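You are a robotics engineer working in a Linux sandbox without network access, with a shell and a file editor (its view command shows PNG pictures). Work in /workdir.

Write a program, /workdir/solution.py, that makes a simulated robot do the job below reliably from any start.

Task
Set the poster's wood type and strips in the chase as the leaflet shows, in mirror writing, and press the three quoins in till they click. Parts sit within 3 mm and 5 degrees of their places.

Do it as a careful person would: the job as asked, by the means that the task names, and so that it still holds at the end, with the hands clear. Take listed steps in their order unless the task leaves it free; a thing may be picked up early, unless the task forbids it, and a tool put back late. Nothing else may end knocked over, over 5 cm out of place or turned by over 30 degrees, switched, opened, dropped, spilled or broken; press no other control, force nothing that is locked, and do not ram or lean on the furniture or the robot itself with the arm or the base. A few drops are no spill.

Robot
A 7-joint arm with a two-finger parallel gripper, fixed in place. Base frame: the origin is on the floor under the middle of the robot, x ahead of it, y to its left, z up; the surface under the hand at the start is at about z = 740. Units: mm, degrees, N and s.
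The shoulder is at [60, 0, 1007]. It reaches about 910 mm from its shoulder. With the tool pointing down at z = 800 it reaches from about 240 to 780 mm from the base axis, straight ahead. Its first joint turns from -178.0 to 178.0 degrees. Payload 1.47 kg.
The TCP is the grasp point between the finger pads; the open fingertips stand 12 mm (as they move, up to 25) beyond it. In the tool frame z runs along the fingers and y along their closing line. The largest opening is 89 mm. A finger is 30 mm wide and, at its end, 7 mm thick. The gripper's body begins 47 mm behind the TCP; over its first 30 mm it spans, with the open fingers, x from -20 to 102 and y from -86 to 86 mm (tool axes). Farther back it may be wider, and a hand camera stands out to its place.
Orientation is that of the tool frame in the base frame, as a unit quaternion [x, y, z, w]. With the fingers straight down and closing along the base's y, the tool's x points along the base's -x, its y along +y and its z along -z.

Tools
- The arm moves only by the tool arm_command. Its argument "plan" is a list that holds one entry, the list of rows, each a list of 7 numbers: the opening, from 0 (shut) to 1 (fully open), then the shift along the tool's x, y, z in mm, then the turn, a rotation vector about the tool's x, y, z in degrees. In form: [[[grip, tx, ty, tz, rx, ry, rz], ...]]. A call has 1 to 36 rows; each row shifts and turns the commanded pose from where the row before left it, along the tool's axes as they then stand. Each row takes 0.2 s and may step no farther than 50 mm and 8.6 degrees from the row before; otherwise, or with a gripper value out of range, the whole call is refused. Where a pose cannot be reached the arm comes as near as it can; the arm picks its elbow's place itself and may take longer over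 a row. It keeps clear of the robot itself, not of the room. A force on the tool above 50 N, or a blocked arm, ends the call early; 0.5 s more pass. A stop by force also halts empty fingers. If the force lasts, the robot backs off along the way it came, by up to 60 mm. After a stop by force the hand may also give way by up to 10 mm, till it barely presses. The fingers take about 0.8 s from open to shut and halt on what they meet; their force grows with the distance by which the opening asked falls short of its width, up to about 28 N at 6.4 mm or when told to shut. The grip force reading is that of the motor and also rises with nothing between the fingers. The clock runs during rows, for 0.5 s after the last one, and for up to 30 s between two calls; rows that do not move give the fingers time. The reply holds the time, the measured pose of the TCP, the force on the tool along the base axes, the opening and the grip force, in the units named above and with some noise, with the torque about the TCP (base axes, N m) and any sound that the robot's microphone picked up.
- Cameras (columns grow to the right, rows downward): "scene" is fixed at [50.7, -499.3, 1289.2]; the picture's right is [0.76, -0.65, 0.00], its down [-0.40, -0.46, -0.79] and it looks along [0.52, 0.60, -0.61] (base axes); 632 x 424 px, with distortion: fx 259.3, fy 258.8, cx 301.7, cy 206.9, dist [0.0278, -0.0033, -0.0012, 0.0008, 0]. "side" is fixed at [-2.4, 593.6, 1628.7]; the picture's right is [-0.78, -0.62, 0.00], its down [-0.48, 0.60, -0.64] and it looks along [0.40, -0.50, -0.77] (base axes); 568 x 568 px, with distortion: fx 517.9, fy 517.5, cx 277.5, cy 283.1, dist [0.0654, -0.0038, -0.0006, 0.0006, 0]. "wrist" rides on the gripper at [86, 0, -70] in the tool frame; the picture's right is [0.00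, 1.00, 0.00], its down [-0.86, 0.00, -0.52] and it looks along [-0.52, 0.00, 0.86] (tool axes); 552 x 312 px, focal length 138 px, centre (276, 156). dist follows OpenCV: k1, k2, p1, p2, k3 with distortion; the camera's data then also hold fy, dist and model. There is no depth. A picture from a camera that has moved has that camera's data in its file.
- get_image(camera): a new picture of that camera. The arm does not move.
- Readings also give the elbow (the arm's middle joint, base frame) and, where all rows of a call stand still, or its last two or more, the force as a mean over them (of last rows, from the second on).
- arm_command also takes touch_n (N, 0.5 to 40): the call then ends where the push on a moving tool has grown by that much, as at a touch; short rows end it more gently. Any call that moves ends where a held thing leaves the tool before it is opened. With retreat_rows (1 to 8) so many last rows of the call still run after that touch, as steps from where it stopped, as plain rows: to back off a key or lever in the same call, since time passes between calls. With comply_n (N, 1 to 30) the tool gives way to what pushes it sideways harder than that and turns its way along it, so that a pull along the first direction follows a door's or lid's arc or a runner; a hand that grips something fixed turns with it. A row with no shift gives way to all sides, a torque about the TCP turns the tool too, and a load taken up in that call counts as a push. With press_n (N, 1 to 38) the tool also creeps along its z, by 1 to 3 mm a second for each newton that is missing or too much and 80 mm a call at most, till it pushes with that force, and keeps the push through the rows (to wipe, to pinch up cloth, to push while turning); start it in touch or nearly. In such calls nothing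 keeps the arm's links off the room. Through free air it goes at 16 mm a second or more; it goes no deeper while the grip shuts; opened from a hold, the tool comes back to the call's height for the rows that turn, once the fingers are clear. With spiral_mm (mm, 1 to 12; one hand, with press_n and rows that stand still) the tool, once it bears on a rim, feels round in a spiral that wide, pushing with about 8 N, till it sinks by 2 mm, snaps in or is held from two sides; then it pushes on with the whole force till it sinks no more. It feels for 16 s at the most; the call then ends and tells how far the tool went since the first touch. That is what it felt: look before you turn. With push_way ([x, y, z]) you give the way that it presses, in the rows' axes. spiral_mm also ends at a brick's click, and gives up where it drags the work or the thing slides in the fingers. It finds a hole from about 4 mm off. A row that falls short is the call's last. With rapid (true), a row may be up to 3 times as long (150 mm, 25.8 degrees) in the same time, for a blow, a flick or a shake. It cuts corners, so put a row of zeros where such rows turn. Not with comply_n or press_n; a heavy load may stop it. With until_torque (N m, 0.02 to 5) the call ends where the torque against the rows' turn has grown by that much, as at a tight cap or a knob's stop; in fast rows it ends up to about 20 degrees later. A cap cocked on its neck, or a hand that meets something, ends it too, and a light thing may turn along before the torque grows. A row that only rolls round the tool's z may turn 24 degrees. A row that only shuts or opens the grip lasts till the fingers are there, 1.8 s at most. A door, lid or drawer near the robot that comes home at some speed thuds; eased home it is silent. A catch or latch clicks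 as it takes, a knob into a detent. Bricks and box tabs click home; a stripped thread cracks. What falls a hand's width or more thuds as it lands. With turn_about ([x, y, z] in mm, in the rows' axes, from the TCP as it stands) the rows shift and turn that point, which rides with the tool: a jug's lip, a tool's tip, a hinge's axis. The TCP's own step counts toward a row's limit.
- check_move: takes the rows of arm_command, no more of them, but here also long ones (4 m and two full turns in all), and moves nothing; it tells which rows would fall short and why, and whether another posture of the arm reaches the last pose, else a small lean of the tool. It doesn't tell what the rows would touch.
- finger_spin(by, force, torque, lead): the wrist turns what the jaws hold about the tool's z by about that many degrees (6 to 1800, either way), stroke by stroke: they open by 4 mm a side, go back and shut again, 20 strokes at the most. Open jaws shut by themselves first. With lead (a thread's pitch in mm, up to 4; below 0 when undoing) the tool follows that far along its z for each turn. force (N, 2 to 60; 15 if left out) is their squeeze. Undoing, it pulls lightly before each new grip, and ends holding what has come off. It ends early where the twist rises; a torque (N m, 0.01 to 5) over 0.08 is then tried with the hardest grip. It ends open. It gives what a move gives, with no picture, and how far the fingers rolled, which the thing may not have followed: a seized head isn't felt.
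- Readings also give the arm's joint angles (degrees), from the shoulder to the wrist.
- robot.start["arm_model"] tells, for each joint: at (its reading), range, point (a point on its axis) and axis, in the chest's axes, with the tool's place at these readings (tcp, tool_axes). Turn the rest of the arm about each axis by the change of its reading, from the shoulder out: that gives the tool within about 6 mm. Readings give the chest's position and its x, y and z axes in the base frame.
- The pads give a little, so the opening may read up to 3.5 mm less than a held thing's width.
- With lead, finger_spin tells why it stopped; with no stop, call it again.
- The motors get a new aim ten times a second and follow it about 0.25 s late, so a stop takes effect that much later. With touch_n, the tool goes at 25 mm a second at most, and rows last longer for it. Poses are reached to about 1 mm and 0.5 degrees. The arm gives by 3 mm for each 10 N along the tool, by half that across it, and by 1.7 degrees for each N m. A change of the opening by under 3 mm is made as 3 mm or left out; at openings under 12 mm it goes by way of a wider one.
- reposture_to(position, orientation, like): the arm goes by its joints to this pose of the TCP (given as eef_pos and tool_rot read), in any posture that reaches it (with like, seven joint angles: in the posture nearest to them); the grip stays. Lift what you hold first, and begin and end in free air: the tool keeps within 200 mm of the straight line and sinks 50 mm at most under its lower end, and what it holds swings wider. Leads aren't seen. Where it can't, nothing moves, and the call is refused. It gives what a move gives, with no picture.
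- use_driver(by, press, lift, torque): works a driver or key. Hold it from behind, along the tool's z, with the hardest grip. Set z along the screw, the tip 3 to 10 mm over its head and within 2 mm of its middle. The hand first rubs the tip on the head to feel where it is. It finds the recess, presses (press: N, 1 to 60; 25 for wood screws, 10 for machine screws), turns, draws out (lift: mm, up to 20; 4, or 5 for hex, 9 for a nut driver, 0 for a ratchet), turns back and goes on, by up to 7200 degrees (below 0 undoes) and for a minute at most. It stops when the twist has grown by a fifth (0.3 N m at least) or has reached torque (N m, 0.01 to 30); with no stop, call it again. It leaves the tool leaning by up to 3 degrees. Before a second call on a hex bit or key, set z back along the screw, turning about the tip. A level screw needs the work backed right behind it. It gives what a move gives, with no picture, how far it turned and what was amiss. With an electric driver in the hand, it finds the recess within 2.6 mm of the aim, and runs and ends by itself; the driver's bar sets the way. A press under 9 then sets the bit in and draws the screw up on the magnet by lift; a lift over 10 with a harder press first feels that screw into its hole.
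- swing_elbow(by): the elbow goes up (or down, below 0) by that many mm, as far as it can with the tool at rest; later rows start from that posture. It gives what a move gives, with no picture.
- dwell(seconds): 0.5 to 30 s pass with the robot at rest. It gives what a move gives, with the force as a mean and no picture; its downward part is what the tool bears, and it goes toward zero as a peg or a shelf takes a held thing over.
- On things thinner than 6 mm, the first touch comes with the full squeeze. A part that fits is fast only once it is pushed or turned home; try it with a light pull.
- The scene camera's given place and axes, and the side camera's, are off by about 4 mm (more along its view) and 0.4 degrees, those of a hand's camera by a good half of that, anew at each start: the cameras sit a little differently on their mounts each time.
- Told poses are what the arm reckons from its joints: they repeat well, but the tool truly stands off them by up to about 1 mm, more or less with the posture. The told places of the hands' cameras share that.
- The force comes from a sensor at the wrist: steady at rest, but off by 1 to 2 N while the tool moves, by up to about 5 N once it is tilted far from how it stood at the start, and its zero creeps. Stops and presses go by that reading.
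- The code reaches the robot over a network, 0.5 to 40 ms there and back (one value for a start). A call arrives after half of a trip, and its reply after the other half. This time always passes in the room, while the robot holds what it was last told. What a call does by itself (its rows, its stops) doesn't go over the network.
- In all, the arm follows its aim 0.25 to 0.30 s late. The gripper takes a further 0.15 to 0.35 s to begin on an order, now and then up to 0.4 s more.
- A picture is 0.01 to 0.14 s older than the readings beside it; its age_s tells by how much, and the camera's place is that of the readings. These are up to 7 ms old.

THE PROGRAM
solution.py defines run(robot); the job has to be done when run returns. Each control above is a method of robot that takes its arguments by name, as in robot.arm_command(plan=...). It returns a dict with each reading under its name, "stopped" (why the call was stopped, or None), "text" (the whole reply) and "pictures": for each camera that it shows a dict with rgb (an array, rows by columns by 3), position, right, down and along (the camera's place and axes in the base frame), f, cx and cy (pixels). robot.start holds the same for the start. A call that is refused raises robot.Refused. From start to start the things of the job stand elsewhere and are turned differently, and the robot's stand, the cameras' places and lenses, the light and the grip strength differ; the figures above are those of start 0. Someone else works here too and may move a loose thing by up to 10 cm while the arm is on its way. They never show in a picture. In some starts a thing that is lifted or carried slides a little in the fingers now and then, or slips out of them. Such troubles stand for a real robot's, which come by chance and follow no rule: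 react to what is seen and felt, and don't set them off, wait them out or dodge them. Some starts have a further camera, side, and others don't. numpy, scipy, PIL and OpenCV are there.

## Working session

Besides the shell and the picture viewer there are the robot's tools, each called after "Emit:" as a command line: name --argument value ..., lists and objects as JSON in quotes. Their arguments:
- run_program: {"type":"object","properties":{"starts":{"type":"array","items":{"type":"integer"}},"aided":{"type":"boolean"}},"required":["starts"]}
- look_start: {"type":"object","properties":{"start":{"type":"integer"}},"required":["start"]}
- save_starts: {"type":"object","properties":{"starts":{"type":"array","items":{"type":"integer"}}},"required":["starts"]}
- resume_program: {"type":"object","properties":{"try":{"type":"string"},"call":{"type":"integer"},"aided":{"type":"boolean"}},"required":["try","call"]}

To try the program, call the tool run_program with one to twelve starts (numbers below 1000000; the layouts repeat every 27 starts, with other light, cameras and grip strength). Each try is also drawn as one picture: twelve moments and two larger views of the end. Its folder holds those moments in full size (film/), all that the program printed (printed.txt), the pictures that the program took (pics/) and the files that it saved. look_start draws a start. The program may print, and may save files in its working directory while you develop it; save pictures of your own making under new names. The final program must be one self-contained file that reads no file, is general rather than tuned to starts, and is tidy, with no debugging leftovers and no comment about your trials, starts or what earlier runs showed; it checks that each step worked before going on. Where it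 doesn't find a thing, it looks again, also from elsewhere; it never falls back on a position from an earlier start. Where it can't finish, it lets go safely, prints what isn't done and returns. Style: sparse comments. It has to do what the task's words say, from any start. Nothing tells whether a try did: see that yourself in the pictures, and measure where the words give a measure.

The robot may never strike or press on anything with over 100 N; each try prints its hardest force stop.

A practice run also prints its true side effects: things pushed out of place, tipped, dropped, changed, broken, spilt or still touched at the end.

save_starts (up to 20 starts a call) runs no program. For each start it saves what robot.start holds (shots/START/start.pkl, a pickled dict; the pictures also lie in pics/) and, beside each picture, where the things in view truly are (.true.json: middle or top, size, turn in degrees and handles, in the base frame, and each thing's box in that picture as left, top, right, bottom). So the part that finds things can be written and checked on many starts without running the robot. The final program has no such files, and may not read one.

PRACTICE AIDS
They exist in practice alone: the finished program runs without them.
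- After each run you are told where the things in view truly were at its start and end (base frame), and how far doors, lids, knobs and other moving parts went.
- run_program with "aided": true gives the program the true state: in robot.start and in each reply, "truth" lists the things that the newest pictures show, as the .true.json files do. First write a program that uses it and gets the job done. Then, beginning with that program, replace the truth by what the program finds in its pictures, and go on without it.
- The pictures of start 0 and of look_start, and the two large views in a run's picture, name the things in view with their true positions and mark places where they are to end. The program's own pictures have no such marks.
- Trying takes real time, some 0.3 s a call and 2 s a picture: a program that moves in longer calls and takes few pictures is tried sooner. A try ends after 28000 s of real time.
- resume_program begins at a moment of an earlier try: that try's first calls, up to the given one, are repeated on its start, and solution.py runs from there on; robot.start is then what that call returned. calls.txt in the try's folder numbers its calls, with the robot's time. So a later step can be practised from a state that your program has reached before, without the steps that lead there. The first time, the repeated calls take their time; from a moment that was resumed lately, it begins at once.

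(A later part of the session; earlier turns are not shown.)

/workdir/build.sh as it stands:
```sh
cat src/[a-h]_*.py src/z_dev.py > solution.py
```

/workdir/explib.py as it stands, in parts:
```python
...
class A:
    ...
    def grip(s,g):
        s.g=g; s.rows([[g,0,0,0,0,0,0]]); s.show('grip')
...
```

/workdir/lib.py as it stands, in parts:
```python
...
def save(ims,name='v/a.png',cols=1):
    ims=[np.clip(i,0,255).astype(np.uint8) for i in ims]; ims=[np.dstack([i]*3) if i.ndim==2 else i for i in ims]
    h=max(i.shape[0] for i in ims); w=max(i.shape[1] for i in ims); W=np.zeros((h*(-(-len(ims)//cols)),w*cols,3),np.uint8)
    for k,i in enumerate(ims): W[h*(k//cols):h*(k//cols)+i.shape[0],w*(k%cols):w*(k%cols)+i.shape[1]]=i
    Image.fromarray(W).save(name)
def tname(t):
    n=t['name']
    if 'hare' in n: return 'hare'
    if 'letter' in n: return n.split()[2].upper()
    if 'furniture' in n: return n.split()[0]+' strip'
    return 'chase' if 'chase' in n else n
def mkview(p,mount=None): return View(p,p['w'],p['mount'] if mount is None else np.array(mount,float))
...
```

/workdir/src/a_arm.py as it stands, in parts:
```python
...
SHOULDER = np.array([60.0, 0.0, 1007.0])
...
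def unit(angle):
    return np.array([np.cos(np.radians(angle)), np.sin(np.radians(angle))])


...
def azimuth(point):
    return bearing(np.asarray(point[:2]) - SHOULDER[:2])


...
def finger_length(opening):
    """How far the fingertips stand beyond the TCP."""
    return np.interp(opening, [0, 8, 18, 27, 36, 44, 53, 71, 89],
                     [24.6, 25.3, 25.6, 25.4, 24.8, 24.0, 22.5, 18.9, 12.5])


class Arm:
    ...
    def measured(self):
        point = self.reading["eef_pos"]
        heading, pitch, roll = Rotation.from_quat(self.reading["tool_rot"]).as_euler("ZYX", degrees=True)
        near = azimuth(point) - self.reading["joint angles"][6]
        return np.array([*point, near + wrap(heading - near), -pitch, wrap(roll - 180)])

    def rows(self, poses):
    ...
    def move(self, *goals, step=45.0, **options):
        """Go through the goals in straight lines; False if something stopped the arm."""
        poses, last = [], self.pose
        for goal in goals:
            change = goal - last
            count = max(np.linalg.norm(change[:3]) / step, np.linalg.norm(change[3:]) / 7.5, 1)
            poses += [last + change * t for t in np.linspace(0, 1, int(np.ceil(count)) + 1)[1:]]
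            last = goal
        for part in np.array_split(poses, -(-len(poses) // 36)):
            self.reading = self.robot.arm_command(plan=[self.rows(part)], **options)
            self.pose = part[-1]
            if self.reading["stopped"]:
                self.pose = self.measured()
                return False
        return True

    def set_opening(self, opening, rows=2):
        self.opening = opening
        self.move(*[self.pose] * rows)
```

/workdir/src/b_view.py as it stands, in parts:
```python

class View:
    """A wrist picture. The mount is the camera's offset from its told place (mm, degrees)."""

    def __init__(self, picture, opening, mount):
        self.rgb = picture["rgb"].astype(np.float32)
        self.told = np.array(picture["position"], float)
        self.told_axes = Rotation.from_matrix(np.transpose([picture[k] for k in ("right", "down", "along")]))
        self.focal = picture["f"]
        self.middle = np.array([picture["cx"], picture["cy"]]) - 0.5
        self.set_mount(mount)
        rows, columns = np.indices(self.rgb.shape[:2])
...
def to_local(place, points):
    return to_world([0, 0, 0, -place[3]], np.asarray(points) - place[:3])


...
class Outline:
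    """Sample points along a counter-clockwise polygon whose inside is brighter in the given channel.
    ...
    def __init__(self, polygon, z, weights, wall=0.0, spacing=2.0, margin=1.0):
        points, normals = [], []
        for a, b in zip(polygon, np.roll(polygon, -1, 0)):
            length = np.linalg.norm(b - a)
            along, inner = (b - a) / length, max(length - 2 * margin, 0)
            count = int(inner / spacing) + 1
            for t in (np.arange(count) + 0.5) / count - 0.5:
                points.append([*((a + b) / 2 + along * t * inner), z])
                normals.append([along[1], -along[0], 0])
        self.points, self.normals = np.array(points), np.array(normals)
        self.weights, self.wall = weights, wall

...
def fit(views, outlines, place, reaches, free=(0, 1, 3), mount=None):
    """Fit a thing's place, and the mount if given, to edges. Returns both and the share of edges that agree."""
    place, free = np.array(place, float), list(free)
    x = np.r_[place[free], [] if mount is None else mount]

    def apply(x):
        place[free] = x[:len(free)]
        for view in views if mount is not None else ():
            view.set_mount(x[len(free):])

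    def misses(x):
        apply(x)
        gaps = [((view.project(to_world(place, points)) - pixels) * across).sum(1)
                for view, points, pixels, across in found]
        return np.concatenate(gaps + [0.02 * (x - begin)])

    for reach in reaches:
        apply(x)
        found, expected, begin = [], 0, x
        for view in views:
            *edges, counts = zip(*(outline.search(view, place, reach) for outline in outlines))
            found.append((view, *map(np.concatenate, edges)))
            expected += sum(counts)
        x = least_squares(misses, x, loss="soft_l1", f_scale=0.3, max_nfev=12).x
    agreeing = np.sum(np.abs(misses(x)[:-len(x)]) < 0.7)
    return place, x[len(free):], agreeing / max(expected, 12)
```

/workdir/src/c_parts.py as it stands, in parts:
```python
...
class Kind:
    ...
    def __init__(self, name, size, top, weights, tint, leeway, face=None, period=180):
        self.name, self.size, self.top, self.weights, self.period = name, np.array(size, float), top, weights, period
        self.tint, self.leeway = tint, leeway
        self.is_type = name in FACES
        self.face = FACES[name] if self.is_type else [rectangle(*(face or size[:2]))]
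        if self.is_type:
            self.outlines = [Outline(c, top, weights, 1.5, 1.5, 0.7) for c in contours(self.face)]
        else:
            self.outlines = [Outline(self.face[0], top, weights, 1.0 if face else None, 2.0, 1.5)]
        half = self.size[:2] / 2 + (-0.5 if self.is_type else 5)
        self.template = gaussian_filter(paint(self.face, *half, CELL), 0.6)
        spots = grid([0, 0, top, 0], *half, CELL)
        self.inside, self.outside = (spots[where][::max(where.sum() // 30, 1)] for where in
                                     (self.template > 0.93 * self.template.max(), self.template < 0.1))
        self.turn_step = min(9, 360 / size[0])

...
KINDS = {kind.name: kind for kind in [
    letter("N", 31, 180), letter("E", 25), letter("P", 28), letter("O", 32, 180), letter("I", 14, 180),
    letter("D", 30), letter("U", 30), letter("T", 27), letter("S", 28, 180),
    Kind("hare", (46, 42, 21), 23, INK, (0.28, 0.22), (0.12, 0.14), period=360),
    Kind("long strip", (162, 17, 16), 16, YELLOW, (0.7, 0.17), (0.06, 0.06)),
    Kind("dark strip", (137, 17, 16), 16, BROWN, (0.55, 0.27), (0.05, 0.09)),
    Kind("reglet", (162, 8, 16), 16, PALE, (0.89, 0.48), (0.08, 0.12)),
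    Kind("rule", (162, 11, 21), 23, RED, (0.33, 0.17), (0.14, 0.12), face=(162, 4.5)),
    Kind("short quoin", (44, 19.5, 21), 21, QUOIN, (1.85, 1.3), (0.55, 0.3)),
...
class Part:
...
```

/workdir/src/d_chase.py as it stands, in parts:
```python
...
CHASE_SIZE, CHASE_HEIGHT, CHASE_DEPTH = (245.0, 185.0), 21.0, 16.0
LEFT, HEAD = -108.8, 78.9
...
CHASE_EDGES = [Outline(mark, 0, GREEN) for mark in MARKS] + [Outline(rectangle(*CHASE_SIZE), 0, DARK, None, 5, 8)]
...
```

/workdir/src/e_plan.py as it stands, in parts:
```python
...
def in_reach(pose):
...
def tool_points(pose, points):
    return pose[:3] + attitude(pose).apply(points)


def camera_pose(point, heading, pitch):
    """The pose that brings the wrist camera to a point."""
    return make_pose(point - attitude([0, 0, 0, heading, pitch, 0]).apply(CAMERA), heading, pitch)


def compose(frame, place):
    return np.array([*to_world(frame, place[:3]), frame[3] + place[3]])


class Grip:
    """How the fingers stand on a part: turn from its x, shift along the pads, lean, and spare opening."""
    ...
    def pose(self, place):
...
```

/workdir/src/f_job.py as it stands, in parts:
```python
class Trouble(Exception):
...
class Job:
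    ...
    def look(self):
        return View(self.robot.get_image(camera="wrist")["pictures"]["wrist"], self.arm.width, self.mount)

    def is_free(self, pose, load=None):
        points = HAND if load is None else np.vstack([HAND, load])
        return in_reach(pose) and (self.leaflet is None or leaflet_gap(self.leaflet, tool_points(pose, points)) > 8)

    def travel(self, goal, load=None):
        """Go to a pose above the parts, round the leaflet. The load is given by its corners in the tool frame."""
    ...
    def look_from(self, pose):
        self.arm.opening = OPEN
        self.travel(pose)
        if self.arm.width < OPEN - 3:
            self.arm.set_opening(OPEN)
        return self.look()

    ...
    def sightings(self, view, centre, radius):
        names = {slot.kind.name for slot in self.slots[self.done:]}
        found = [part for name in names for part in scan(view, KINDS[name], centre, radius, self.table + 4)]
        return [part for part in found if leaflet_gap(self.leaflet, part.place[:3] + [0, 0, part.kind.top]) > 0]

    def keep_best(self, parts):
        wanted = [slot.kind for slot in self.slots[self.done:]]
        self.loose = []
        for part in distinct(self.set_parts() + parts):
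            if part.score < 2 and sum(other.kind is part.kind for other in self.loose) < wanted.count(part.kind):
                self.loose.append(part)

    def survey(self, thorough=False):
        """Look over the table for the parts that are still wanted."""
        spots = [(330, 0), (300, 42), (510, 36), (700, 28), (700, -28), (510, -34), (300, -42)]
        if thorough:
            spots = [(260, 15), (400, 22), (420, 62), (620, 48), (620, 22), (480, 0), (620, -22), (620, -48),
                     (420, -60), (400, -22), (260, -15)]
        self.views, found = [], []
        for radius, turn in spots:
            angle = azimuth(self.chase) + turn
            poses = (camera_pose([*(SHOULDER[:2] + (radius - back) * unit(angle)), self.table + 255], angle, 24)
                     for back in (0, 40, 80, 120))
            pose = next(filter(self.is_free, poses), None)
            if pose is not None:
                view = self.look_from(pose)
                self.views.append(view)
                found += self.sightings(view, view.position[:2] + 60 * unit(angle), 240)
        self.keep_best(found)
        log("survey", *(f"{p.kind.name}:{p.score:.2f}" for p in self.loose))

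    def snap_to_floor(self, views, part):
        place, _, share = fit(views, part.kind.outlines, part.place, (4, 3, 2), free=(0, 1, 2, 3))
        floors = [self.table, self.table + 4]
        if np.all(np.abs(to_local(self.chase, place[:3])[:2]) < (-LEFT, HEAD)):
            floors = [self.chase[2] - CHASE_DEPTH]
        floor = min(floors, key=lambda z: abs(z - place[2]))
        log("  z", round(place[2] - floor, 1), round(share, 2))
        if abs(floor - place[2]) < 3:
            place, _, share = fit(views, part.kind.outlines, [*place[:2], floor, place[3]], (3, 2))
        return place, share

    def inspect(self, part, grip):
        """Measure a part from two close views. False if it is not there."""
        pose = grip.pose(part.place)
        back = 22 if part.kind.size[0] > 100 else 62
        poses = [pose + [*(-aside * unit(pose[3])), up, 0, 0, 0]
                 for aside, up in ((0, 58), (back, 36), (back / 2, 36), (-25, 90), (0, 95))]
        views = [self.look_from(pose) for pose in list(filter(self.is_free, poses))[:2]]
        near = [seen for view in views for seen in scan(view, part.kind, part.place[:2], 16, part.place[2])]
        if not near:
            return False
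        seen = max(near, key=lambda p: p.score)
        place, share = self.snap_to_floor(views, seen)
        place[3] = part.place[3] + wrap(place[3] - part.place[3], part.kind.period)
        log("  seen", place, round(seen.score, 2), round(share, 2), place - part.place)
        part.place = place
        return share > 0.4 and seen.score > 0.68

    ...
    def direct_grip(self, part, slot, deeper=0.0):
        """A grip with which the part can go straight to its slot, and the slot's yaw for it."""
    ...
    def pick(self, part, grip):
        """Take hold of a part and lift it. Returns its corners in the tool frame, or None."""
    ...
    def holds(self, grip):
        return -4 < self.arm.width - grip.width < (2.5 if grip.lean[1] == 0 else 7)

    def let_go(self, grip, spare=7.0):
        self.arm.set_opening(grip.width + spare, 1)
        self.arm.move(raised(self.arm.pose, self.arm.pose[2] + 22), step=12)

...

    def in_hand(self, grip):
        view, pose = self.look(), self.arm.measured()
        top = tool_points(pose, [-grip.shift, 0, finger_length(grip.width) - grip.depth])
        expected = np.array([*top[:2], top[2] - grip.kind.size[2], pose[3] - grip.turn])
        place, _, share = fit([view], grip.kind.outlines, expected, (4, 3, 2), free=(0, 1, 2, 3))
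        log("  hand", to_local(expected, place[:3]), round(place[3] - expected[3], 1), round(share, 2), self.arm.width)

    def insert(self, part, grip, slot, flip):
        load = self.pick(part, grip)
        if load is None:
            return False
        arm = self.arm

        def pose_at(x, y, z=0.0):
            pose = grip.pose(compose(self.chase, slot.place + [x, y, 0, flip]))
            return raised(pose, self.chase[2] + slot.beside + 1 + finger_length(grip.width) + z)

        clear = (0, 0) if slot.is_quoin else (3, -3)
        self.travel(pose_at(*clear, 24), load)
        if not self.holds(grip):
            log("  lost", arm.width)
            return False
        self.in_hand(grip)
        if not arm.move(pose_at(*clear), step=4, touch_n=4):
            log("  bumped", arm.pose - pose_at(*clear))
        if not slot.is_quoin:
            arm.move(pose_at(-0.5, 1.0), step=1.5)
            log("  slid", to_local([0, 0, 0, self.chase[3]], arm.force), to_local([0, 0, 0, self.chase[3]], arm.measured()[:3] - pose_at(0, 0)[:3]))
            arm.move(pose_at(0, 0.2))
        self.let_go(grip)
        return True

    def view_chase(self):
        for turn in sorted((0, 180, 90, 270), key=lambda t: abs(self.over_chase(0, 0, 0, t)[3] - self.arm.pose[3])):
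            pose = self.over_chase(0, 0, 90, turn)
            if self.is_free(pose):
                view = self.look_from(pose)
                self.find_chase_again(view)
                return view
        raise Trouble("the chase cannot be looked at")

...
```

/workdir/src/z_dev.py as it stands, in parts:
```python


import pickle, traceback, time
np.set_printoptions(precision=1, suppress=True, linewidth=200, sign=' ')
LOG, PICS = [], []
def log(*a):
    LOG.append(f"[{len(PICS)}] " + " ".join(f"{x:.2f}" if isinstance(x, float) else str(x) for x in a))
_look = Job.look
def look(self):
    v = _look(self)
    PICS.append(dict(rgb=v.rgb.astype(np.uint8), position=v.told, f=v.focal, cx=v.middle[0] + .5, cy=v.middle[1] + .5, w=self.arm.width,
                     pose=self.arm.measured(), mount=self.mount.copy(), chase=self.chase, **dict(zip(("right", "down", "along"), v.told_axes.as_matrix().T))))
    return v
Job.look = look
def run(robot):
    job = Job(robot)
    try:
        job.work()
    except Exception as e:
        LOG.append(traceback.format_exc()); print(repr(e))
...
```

View /workdir/v/a.png

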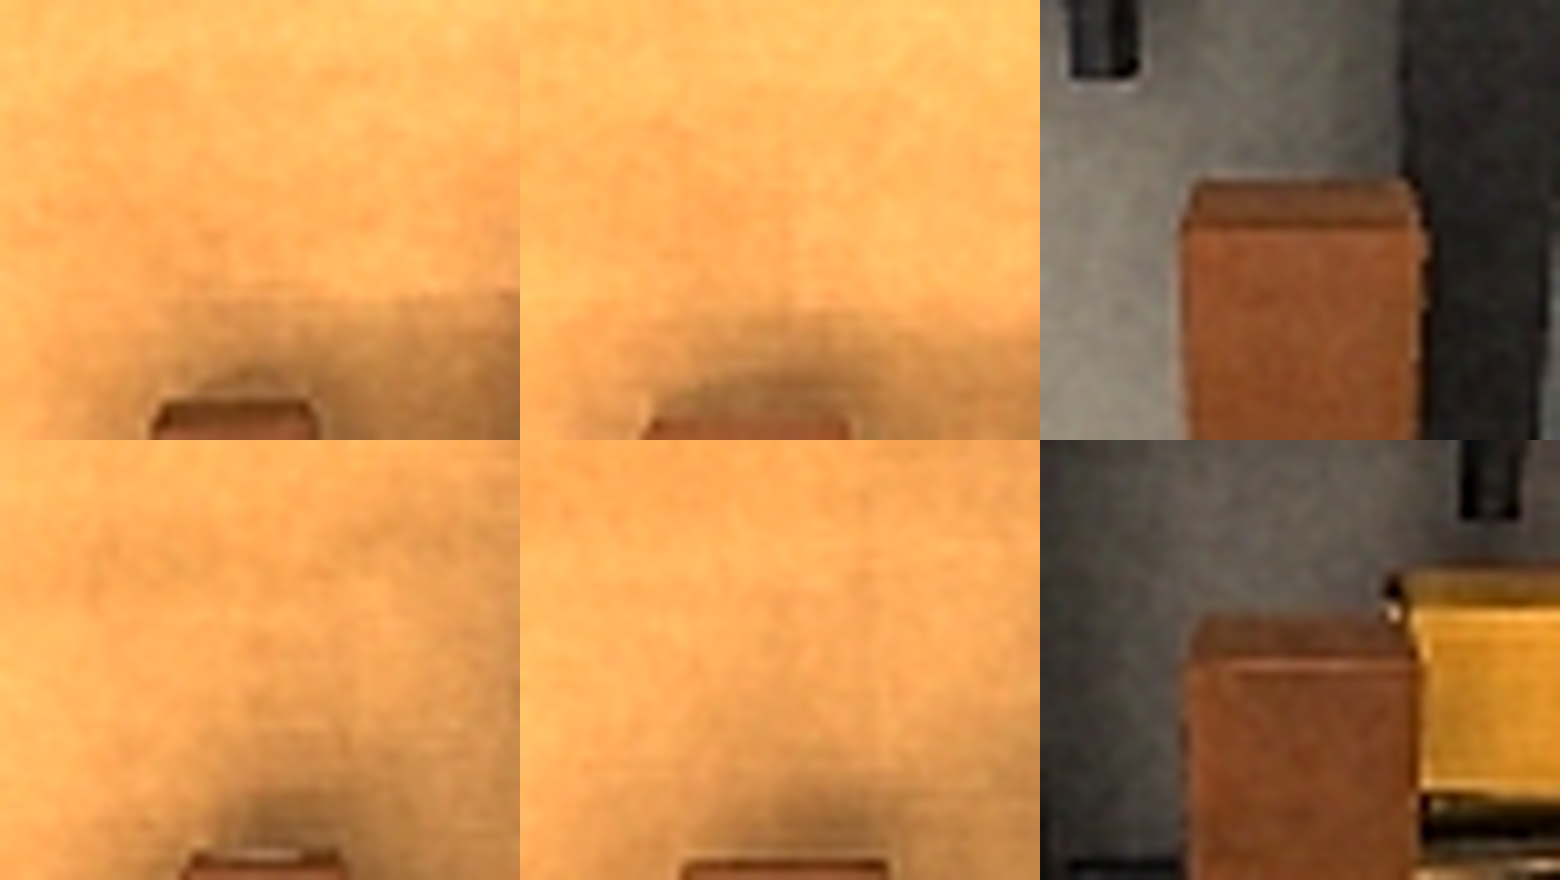

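```bash
cd /workdir
cat > t12.py <<'E'
from lib import *
P=pickle.load(open('runs/012_start0/p.pkl','rb'))
for i in list(range(7,12))+list(range(65,74)): print(i,P[i]['position'].round(),P[i]['pose'].round())
save([P[i]['rgb'] for i in (7,8,9,10,11,119,120,101,102)],cols=3)
E
python t12.py
```

```text
7 [390.  10. 994.] [340.  10. 896.   2.  24.  -0.]
8 [464. 312. 994.] [424. 283. 896.  38.  24.  -0.]
9 [669. 346. 993.] [625. 323. 895.  30.  24.  -0.]
10 [ 689. -311.  994.] [ 643. -287.  896.  -26.   24.    0.]
11 [ 491. -272.  994.] [ 449. -244.  896.  -32.   24.   -0.]
65 [424. 161. 995.] [379. 142. 896.  24.  24.  -0.]
66 [245. 376. 993.] [222. 333. 895.  64.  24.  -0.]
67 [460. 473. 994.] [427. 435. 896.  50.  24.  -0.]
68 [627. 249. 995.] [581. 230. 897.  24.  24.  -0.]
69 [538.  14. 996.] [488.  14. 897.   2.  24.   0.]
70 [ 640. -215.  996.] [ 594. -197.  897.  -20.   24.    0.]
71 [ 487. -448.  996.] [ 452. -411.  897.  -46.   24.    0.]
72 [ 281. -357.  995.] [ 254. -314.  896.  -58.   24.    0.]
73 [ 434. -139.  995.] [ 387. -120.  897.  -20.   24.   -0.]
```

View /workdir/v/a.png

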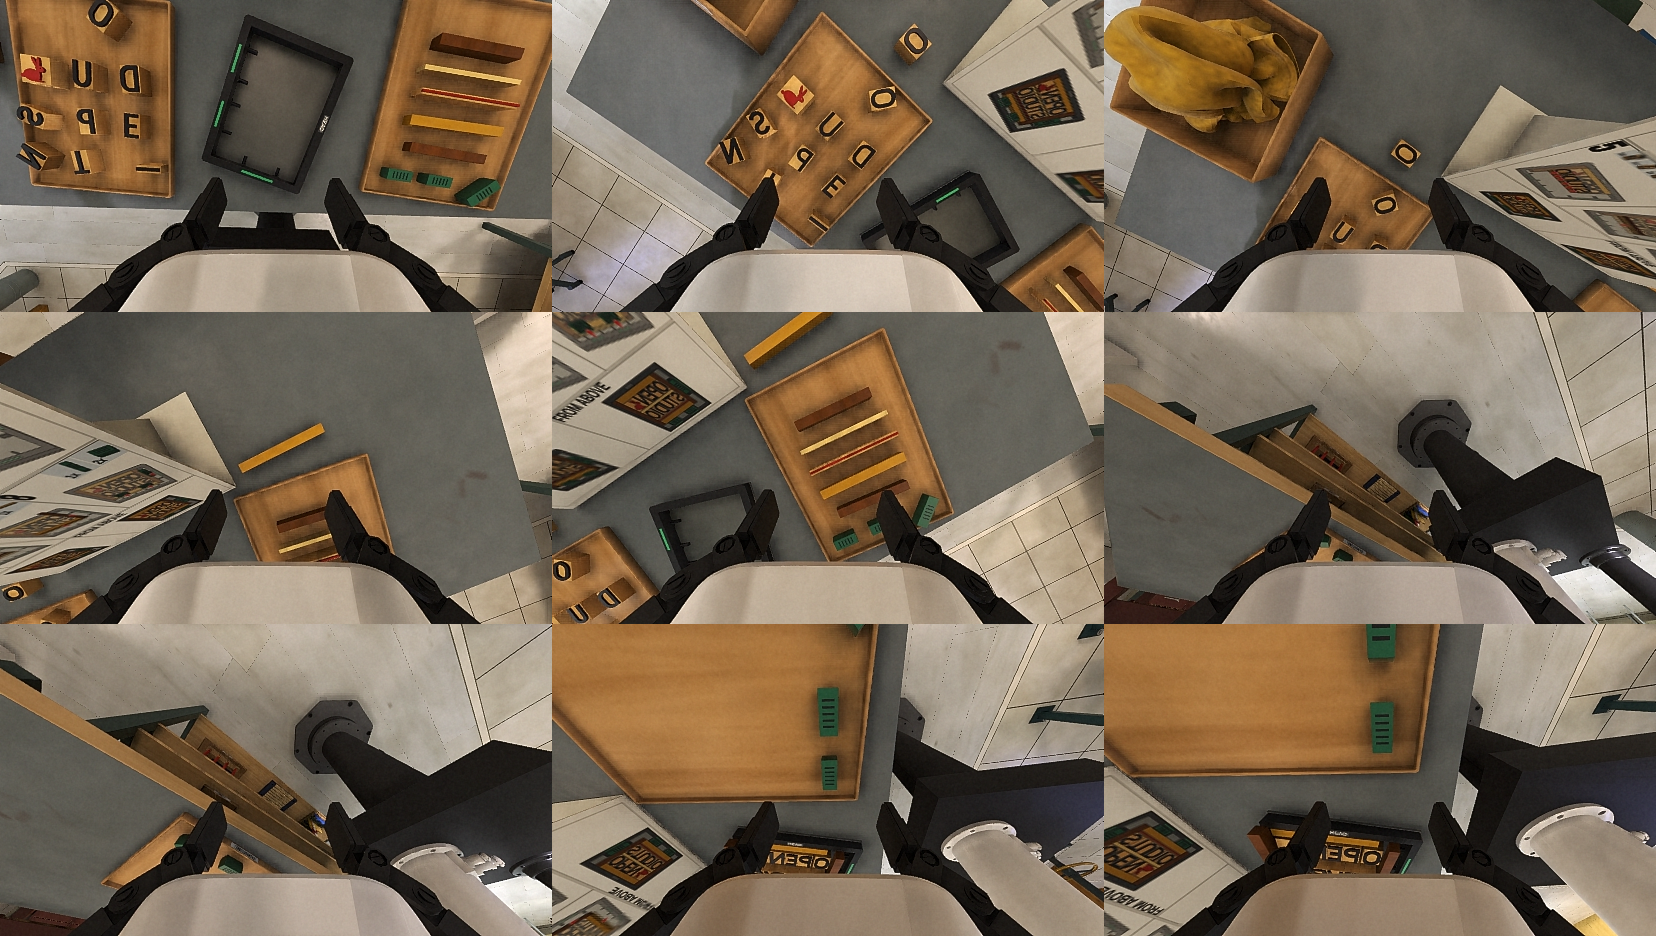

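```bash
cd /workdir && cat > t12.py <<'E'
from lib import *
P=pickle.load(open('runs/012_start0/p.pkl','rb'))
for i in list(range(94,96))+list(range(117,123)): print(i,P[i]['position'].round(),P[i]['pose'].round())
class R: start=pickle.load(open('shots/0/start.pkl','rb'))
j=Job(R); j.chase=np.array([434.6,12.2,761.2,160.7]); j.leaflet=np.array([663.3,-4.3,740.2,-1.1]); j.done=18
p=Part(KINDS['short quoin'],[324.1,-278.3,744.2,81.8]); j.loose=[p]
g,f=j.direct_grip(p,j.slots[18]); print(g and vars(g),f)
for t in (0,180):
    g=Grip(p.kind,t); po=g.pose(p.place); print(po,in_reach(po),j.is_free(po))
    for flip in (0,180):
        po=g.pose(compose(j.chase,j.slots[18].place+[0,0,0,flip])); print(' ',po,in_reach(po),j.is_free(po))
E
python t12.py | cut -c1-300
```

```text
94 [594.  40. 913.] [516.  78. 844. -25.  -0.   0.]
95 [537.  67. 891.] [459. 104. 821. -24.   0.   0.]
117 [  -6. -431.  995.] [  -1. -381.  897.  -96.   24.    0.]
118 [ 250. -354.  995.] [ 224. -310.  897.  -58.   24.    0.]
119 [  15. -457.  913.] [  76. -396.  844. -136.   -0.   -0.]
120 [  59. -413.  891.] [ 121. -352.  822. -136.   -0.    0.]
121 [ 427. -112.  995.] [378. -99. 896. -14.  24.  -0.]
122 [416. 168. 994.] [372. 148. 895.  26.  24.  -0.]
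{'kind': <lib.Kind object at 0x7f6759e63a00>, 'turn': 180, 'shift': np.float64(0.0), 'lean': (0, 0), 'spare': 10, 'width': np.float64(19.5), 'upright': True, 'depth': 4.8} 0
[ 324.1  -278.3   785.97   81.8     0.      0.  ] True True
  [423.02  89.26 786.97 160.7    0.     0.  ] True True
  [423.02  89.26 786.97 -19.3    0.     0.  ] True True
[ 324.1  -278.3   785.97  -98.2     0.      0.  ] True True
  [423.02  89.26 786.97 -19.3    0.     0.  ] True True
  [423.02  89.26 786.97 160.7    0.     0.  ] True True
```

```bash
cd /workdir && cat > t12.py <<'E'
from lib import *
P=pickle.load(open('runs/012_start0/p.pkl','rb'))
for i in range(104,118): print(i,P[i]['pose'].round())
E
python t12.py | cut -c1-300; grep -v -E "(arm_command|get_image)$" runs/012_start0/calls.txt | cut -c1-250 | tail -30
```

```text
104 [435.  11. 851. -19.   0.  -0.]
105 [340.   8. 896.   2.  24.  -0.]
106 [421. 281. 895.  38.  24.  -0.]
107 [621. 323. 897.  30.  24.  -0.]
108 [ 645. -288.  898.  -26.   24.   -0.]
109 [ 450. -246.  897.  -32.   24.    0.]
110 [378. 140. 896.  24.  24.  -0.]
111 [372. 147. 897.  26.  24.  -0.]
112 [597. 103. 897.  12.  24.   0.]
113 [ 592. -153.  897.  -14.   24.   -0.]
114 [ 386. -268.  897.  -36.   24.   -0.]
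115 [ 340. -498.  897.  -58.   24.    0.]
116 [  97. -580.  896.  -84.   24.    1.]
117 [  -1. -381.  897.  -96.   24.    0.]
```

```bash
cd /workdir && ls shots | tr '\n' ' '; cat > t13.py <<'E'
from lib import *
import json
def truth(s):
    out={}
    for f in sorted(glob.glob(f'shots/{s}/pics/*true.json')):
        d=json.load(open(f))
        for t in (d if isinstance(d,list) else d.get('things',d)): out[(t['name'],tuple(t['centre']))]=t
    return list(out.values())
if __name__=='__main__':
  im=np.full((900,1700,3),255,np.uint8)
  for s in range(27):
    T=truth(s); ch=[t for t in T if 'chase' in t['name']][0]; a=azimuth(ch['centre'])
    print(s,len(T),np.round(ch['centre'][:2]),round(a),ch['yaw'],end=' | ')
    for t in T:
        p=to_local([60,0,0,a],t['centre']); q=(int(850-p[1]),int(890-p[0]))
        n=tname(t); cv2.circle(im,q,4,(255,0,0) if 'strip' in n else (0,0,0) if n=='chase' else (0,0,255),-1)
  for r in range(200,901,100): cv2.circle(im,(850,890),r,(180,180,180))
  for a in range(-80,81,20): cv2.line(im,(850,890),(int(850-900*np.sin(np.radians(a))),int(890-900*np.cos(np.radians(a)))),(180,180,180))
  save([im])
E
python t13.py
```

```text
0 1 10 11 12 13 14 15 16 17 18 19 2 20 21 22 23 24 25 26 27 28 3 4 5 54 6 7 8 9 0 16 [433.  14.] 2 161.0 | 1 16 [573. 116.] 13 73.0 | 2 16 [567. 123.] 14 70.0 | 3 16 [512.  69.] 9 101.0 | 4 16 [370. 408.] 53 -35.0 | 5 16 [542.  70.] 8 -168.0 | 6 16 [551. 113.] 13 164.0 | 7 16 [544.  15.] 2 -167.0 | 8 16 [479.  89.] 12 -92.0 | 9 16 [491.  20.] 3 -27.0 | 10 16 [488.  39.] 5 -176.0 | 11 16 [435. 102.] 15 -90.0 | 12 16 [488.  75.] 10 180.0 | 13 16 [360. 421.] 55 -139.0 | 14 16 [381. 439.] 54 -45.0 | 15 16 [556. 131.] 15 -157.0 | 16 16 [543.  55.] 6 -165.0 | 17 16 [529.  32.] 4 -91.0 | 18 16 [547.  89.] 10 174.0 | 19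 16 [535. 115.] 14 -171.0 | 20 16 [446. 461.] 50 -146.0 | 21 16 [494. 172.] 22 68.0 | 22 16 [473. 181.] 24 -93.0 | 23 16 [341. 436.] 57 134.0 | 24 16 [439. 369.] 44 -47.0 | 25 16 [418. 400.] 48 -45.0 | 26 16 [384. 448.] 54 45.0 | 
```

View /workdir/v/a.png

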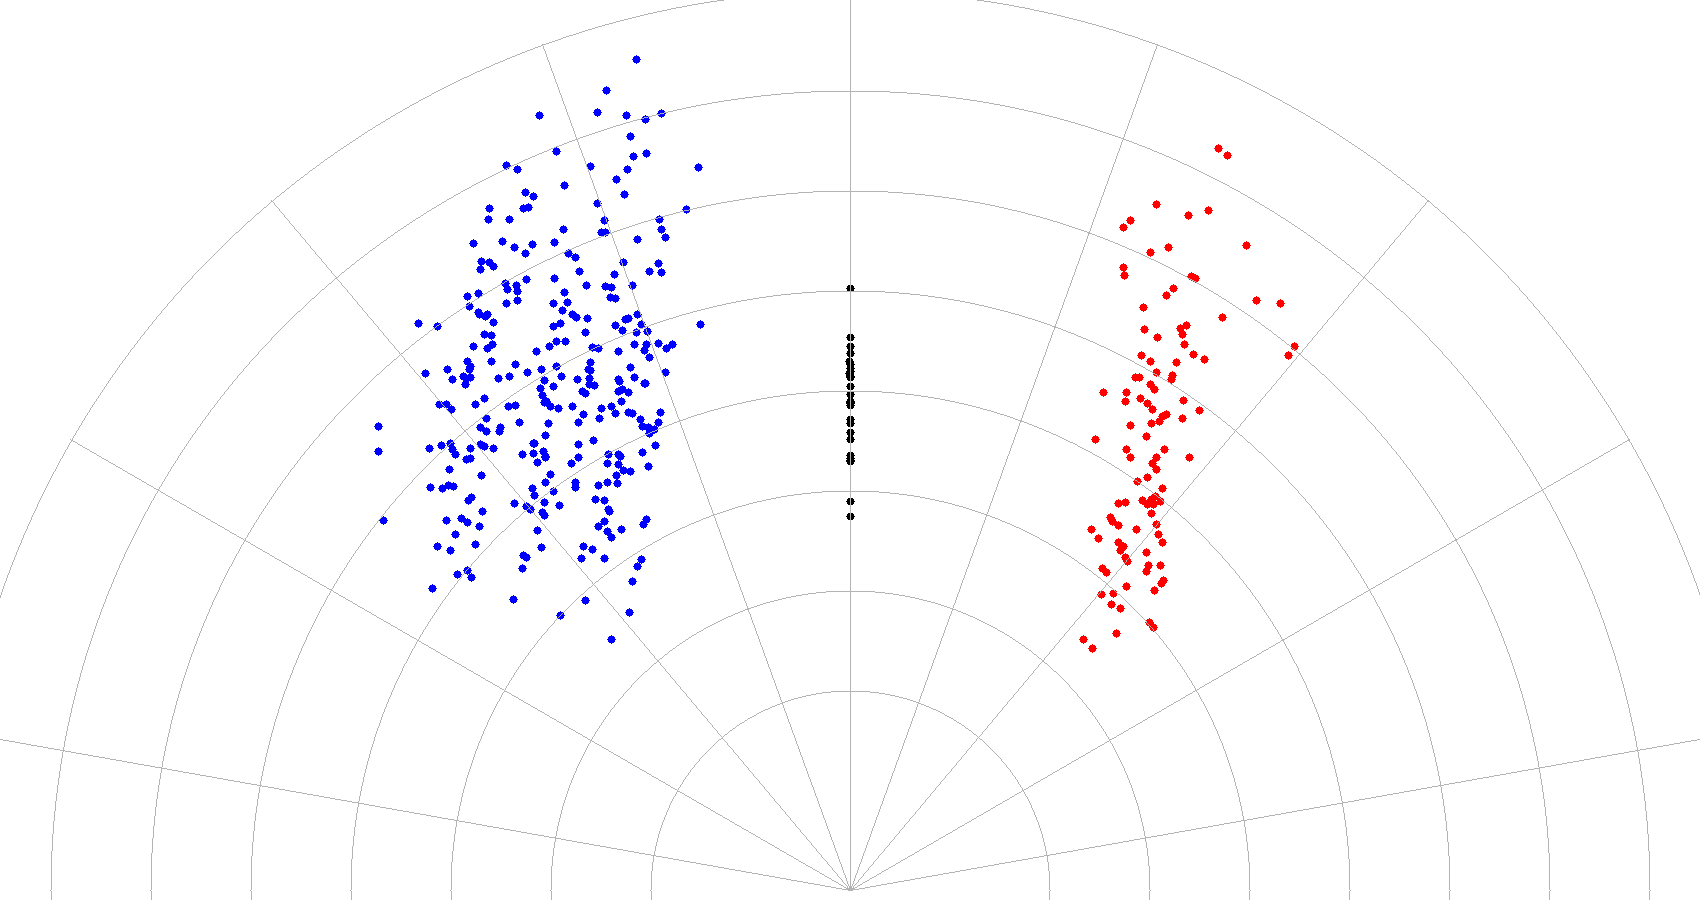

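```bash
cd /workdir && python - <<'E'
import re
def sub(f,a,b):
    s=open(f).read(); assert s.count(a)==1,(f,a,s.count(a)); open(f,'w').write(s.replace(a,b))
sub('src/a_arm.py','''            self.reading = self.robot.arm_command(plan=[self.rows(part)], **options)
            self.pose = part[-1]
            if self.reading["stopped"]:
                self.pose = self.measured()
                return False
        return True
''','''            self.reading = self.robot.arm_command(plan=[self.rows(part)], **options)
            if not self.keep_track(np.vstack([self.pose, part])):
                return False
        return True

    def keep_track(self, path):
        """Rows count from the commanded pose, which stays where a call ended early."""
        actual, load = self.measured(), np.linalg.norm(self.force)
        lag = actual - path[-1]
        if not self.reading["stopped"] and np.linalg.norm(lag) < 8 + load / 2:
            self.pose = path[-1] + (0.15 * lag if load < 2 and np.ptp(path, axis=0).max() > 60 else 0)
            return True
        fine = np.vstack([np.linspace(a, b, 40) for a, b in zip(path, path[1:])])
        nearest = fine[np.linalg.norm(fine - actual, axis=1).argmin()]
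        self.pose = nearest if np.linalg.norm(nearest - actual) < 3 else actual
        if not self.reading["stopped"]:
            log("SHORT", lag, self.reading["text"][:600])
        return False
''')
sub('src/b_view.py','''        return np.concatenate(gaps + [0.02 * (x - begin)])
''','''        return np.concatenate(gaps)

    def cost(x):
        gaps = misses(x)
        prior = [] if mount is None else x[len(free):] * MOUNT_WEIGHTS
        return np.r_[gaps / (1 + (gaps / 0.4) ** 2) ** 0.25, 0.02 * (x - begin), prior]
''')
sub('src/b_view.py','''        x = least_squares(misses, x, loss="soft_l1", f_scale=0.3, max_nfev=12).x
    agreeing = np.sum(np.abs(misses(x)[:-len(x)]) < 0.7)
''','''        x = least_squares(cost, x, max_nfev=12).x
    agreeing = np.sum(np.abs(misses(x)) < 0.7)
''')
sub('src/b_view.py','''

class View:''','''

MOUNT_WEIGHTS = np.array([0.4, 0.4, 0.15, 4, 4, 4])


class View:''')
E
cat > t14.py <<'E'
from lib import *
import lib
P=pickle.load(open('runs/012_start0/p.pkl','rb')); Q=pickle.load(open('runs/011_start0/p.pkl','rb'))
print([p['pose'].round() for p in P[2:7]])
def hand(m):
    out=[]
    for name,i in (('long strip',18),('reglet',42),('long strip',88)):
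        p=P[i]; v=mkview(p,m); pose=p['pose']; k=KINDS[name]
        top=tool_points(pose,[0,0,finger_length(k.size[1])-4.8]); ex=np.array([*top[:2],top[2]-k.size[2],pose[3]-180])
        pl,_,sh=fit([v],k.outlines,ex,(4,3,2)); out.append([to_local(ex,pl[:3])[1],pl[3]-ex[3]])
    return np.mean(out,0)
for w in (0,.5,1,2,4):
    lib.MOUNT_WEIGHTS=np.array([0.4, 0.4, 0.15, 4, 4, 4])*w
    for S in (P[2:7],Q[:5],P[2:8]):
        V=[View(p,p.get('w',88.8),np.zeros(6)) for p in S]
        c,m,s=fit(V,CHASE_EDGES,[434.5,13,761.2,161],(7,5,4,3,2,2),mount=np.array([0,0,-5,0,0,0.]))
        print(w,c,m,round(s,2),hand(m))
E
python t14.py
```

```text
[array([331.,   9., 913.,   2.,  22.,  -0.]), array([435.,  68., 846.,  10.,  -0.,  -0.]), array([ 435.,   13.,  871., -128.,    0.,    0.]), array([435., -42., 881.,  -7.,  -0.,  -0.]), array([435.,  13., 850., 131.,   0.,   0.])]
0 [434.56  12.2  761.2  160.7 ] [ 1.86  1.3  -7.02  0.01 -0.59  0.29] 0.88 [ 1.35 -0.6 ]
0 [434.53  12.52 761.2  162.55] [-0.83  1.04 -6.8  -0.04  0.38 -1.28] 0.96 [1.59 1.26]
0 [434.45  12.35 761.2  160.25] [ 2.2   0.71 -7.06 -0.09 -0.72  0.73] 0.8 [ 1.22 -1.03]
0.5 [434.58  12.19 761.2  160.76] [ 1.72  1.34 -7.    0.02 -0.55  0.24] 0.88 [ 1.32 -0.54]
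0.5 [434.53  12.55 761.2  162.2 ] [-0.56  1.05 -6.82 -0.04  0.26 -0.95] 0.96 [1.45 0.92]
0.5 [434.49  12.34 761.2  160.39] [ 1.95  0.82 -7.01 -0.06 -0.63  0.61] 0.8 [ 1.22 -0.88]
1 [434.6   12.18 761.2  160.86] [ 1.45  1.4  -6.97  0.03 -0.47  0.17] 0.87 [ 1.27 -0.43]
1 [434.53  12.59 761.2  161.74] [-0.17  1.07 -6.84 -0.03  0.1  -0.51] 0.95 [1.27 0.46]
1 [434.56  12.32 761.2  160.65] [ 1.45  1.02 -6.91 -0.02 -0.47  0.4 ] 0.8 [ 1.18 -0.62]
2 [434.62  12.16 761.2  161.01] [ 0.93  1.37 -6.92  0.02 -0.33  0.08] 0.87 [ 1.11 -0.28]
2 [434.53  12.61 761.2  161.41] [ 0.01  1.06 -6.84 -0.03  0.01 -0.18] 0.93 [1.09 0.13]
2 [434.64  12.31 761.2  160.94] [ 0.79  1.12 -6.8  -0.   -0.27  0.18] 0.79 [ 1.08 -0.32]
4 [434.62  12.15 761.2  161.15] [ 0.26  1.22 -6.87 -0.01 -0.16  0.02] 0.85 [ 0.88 -0.13]
4 [434.54  12.61 761.2  161.29] [-0.02  1.03 -6.82 -0.03 -0.   -0.05] 0.91 [0.97 0.01]
4 [434.65  12.32 761.2  161.11] [ 0.26  1.03 -6.75 -0.02 -0.11  0.06] 0.78 [ 0.97 -0.13]
```

```bash
cd /workdir
cat > sub.py <<'E'
def sub(f,a,b):
    f='/workdir/src/'+f; s=open(f).read(); assert s.count(a)==1,(f,a,s.count(a)); open(f,'w').write(s.replace(a,b))
def between(f,a,z,b):
    f='/workdir/src/'+f; s=open(f).read(); assert s.count(a)==1,(f,a,s.count(a)); i=s.index(a); j=s.index(z,i+1) if z else len(s); open(f,'w').write(s[:i]+b+s[j:])
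E
python - <<'E'
from sub import *
sub('b_view.py','[0.4, 0.4, 0.15, 4, 4, 4]','[1.0, 1.0, 0.4, 12, 12, 12]')
sub('c_parts.py','(162, 11, 21)','(162, 10, 21)')
between('f_job.py','        spots = [(330, 0)','        self.keep_best(found)','''        spots = [(700, 24, 24), (540, 34, 20), (430, 42, 0), (430, -42, 0), (540, -34, 20), (700, -28, 24)]
        if thorough:
            spots = [(660, -44, 24), (640, -20, 24), (480, -58, 10), (480, -26, 10), (400, -30, 0), (460, 0, 10),
                     (400, 30, 0), (480, 26, 10), (480, 58, 10), (640, 16, 24), (660, 40, 24)]
        if azimuth(self.arm.pose) * spots[0][1] < azimuth(self.chase) * spots[0][1]:
            spots.reverse()
        self.views, found = [], []
        for radius, turn, pitch in spots:
            angle = azimuth(self.chase) + turn
            poses = (camera_pose([*(SHOULDER[:2] + (radius - back) * unit(angle)), self.table + 255], angle, pitch)
                     for back in (0, 40, 80, 120))
            pose = next(filter(self.is_free, poses), None)
            if pose is not None:
                view = self.look_from(pose)
                self.views.append(view)
                found += self.sightings(view, view.position[:2] + (4 * pitch - 45) * unit(angle), 240)
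''')
between('f_job.py','    def snap_to_floor','    def inspect','''    def snap_to_floor(self, views, part):
        """Fit the part on the table and on a tray's floor, and keep what agrees better with both views."""
        floors = [self.table, self.table + 4]
        if np.all(np.abs(to_local(self.chase, part.place[:3])[:2]) < (-LEFT, HEAD)):
            floors = [self.chase[2] - CHASE_DEPTH]
        place, _, share = fit(views, part.kind.outlines, part.place, (4, 3, 2), free=(0, 1, 2, 3))
        floor = min(floors, key=lambda z: abs(z - place[2]))
        log("  z", round(place[2] - floor, 1), round(share, 2))
        if abs(floor - place[2]) < 3:
            place, _, share = fit(views, part.kind.outlines, [*place[:2], floor, place[3]], (3, 2))
        return place, share

''')
between('f_job.py','    def in_hand','    def view_chase','''    def in_hand(self, grip):
        view, pose = self.look(), self.arm.measured()
        top = tool_points(pose, [-grip.shift, 0, finger_length(grip.width) - grip.depth])
        expected = np.array([*top[:2], top[2] - grip.kind.size[2], pose[3] - grip.turn])
        place, _, share = fit([view], grip.kind.outlines, expected, (4, 3, 2))
        log("  hand", to_local([*expected[:3], pose[3]], place[:3])[:2], round(place[3] - expected[3], 1), round(share, 2), self.arm.width)

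    def feel_towards(self, direction, distance):
        """Creep on till the load touches something, and ease off. Returns how far that was."""
        arm = self.arm
        start, step = arm.pose, np.r_[unit(direction), 0, 0, 0, 0]
        f0 = arm.force
        touched = not arm.move(start + distance * step, step=0.5, touch_n=1.5)
        gone, f1, m1 = (arm.pose - start) @ step, (arm.force - f0) @ step[:3], (arm.measured() - start) @ step
        if touched:
            arm.move(arm.pose - 0.8 * step)
        log("  feel", touched, np.array([gone - distance + 4, m1 - distance + 4, f1, (arm.force - f0) @ step[:3], (arm.measured() - start) @ step - distance + 4]))
        return gone

    def insert(self, part, grip, slot, flip):
        load = self.pick(part, grip)
        if load is None:
            return False
        arm, floor = self.arm, self.chase[2] - CHASE_DEPTH
        along, across = self.chase[3] + np.array([90, 180] if slot.place[3] else [180, 90])
        high = CHASE_DEPTH + slot.beside + 1.2 + grip.depth - part.kind.size[2]
        low = min(high, 9)

        def pose_at(short, aside, height):
            offset = -short * unit(along) - aside * unit(across)
            return grip.pose(compose(self.chase, slot.place + [0, 0, height, flip]) + [*offset, 0, 0])

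        short, aside = (0, 0) if slot.is_quoin else (6, 6 if high == low else 12)
        self.travel(pose_at(short, aside, 30), load)
        if not self.holds(grip):
            log("  lost", arm.width)
            return False
        self.in_hand(grip)
        if not arm.move(pose_at(short, aside, low), step=3, touch_n=3):
            log("  bumped", arm.pose - pose_at(short, aside, low))
            if not slot.is_quoin:
                raise Trouble("bump")
        if not slot.is_quoin:
            self.feel_towards(along, short + 4)
            if high > low:
                arm.move(arm.pose + [0, 0, high - low, 0, 0, 0], arm.pose + [*(6 * unit(across)), high - low, 0, 0, 0], step=3)
            self.feel_towards(across, 6 + 4)
        self.let_go(grip)
        return True

''')
sub('c_parts.py','''            self.outlines = [Outline(self.face[0], top, weights, 1.0 if face else None, 2.0, 1.5)]
''','''            self.outlines = [Outline(self.face[0], top, weights, 1.0 if face else None, 2.0, 1.5)]
''')
sub('b_view.py','''            count = int(inner / spacing) + 1
''','''            count = max(int(inner / spacing) + 1, 8 if inner > 1 and len(polygon) == 4 else 1)
''')
E
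sh build.sh
```

```text
(no output)
```

Emit:
run_program --starts '[0]'

```text
start 0: the program ran to its end; ended at 701 s after 458 calls; force stops 0; side effects: none; picture: runs/013_start0/film.png
truly, at the start (base frame, mm): poster chase middle [433.0, 14.0, 750.0], turned 161.0 degrees; poster letter o block middle [569.0, 279.0, 756.0], turned 48.0 degrees; poster letter p block middle [408.0, 326.0, 756.0], turned -90.0 degrees; poster letter e block middle [403.0, 252.0, 756.0], turned 85.0 degrees; poster letter n block middle [346.0, 429.0, 756.0], turned -35.0 degrees; hare cut block middle [487.0, 396.0, 756.0], turned -96.0 degrees; poster letter s block middle [414.0, 417.0, 756.0], turned 158.0 degrees; poster letter t block middle [338.0, 347.0, 756.0], turned 96.0 degrees; poster letter u block middle [482.0, 321.0, 756.0], turned -97.0 degrees; poster letter d block middle [477.0, 247.0, 756.0], turned -90.0 degrees; poster letter i block middle [329.0, 231.0, 756.0], turned 178.0 degrees; poster letter o block middle [668.0, 294.0, 752.0], turned -7.0 degrees; long furniture strip middle [686.0, -318.0, 748.0], turned 90.0 degrees; long furniture strip middle [419.0, -299.0, 752.0], turned -96.0 degrees; dark furniture strip middle [544.0, -315.0, 752.0], turned -98.0 degrees; dark furniture strip middle [371.0, -293.0, 752.0], turned -98.0 degrees
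truly, at the end (base frame, mm): poster chase middle [433.0, 13.0, 750.0], turned 161.0 degrees; poster letter o block middle [369.0, -8.0, 757.0], turned -19.0 degrees; poster letter p block middle [397.0, -18.0, 757.0], turned 161.0 degrees; poster letter e block middle [422.0, -26.0, 757.0], turned 161.0 degrees; poster letter n block middle [449.0, -35.0, 757.0], turned 161.0 degrees; hare cut block middle [485.0, -48.0, 757.0], turned 161.0 degrees; poster letter s block middle [383.0, 40.0, 757.0], turned 161.0 degrees; poster letter t block middle [410.0, 31.0, 757.0], turned 161.0 degrees; poster letter u block middle [436.0, 22.0, 757.0], turned 161.0 degrees; poster letter d block middle [465.0, 12.0, 757.0], turned 161.0 degrees; poster letter i block middle [486.0, 5.0, 757.0], turned 161.0 degrees; poster letter o block middle [508.0, -2.0, 757.0], turned -19.0 degrees; long furniture strip middle [421.0, -57.0, 753.0], turned 161.0 degrees; long furniture strip middle [459.0, 56.0, 753.0], turned -19.0 degrees; dark furniture strip middle [355.0, 30.0, 753.0], turned 71.0 degrees; dark furniture strip middle [525.0, -28.0, 753.0], turned 71.0 degrees
done 20 cpu 57
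```

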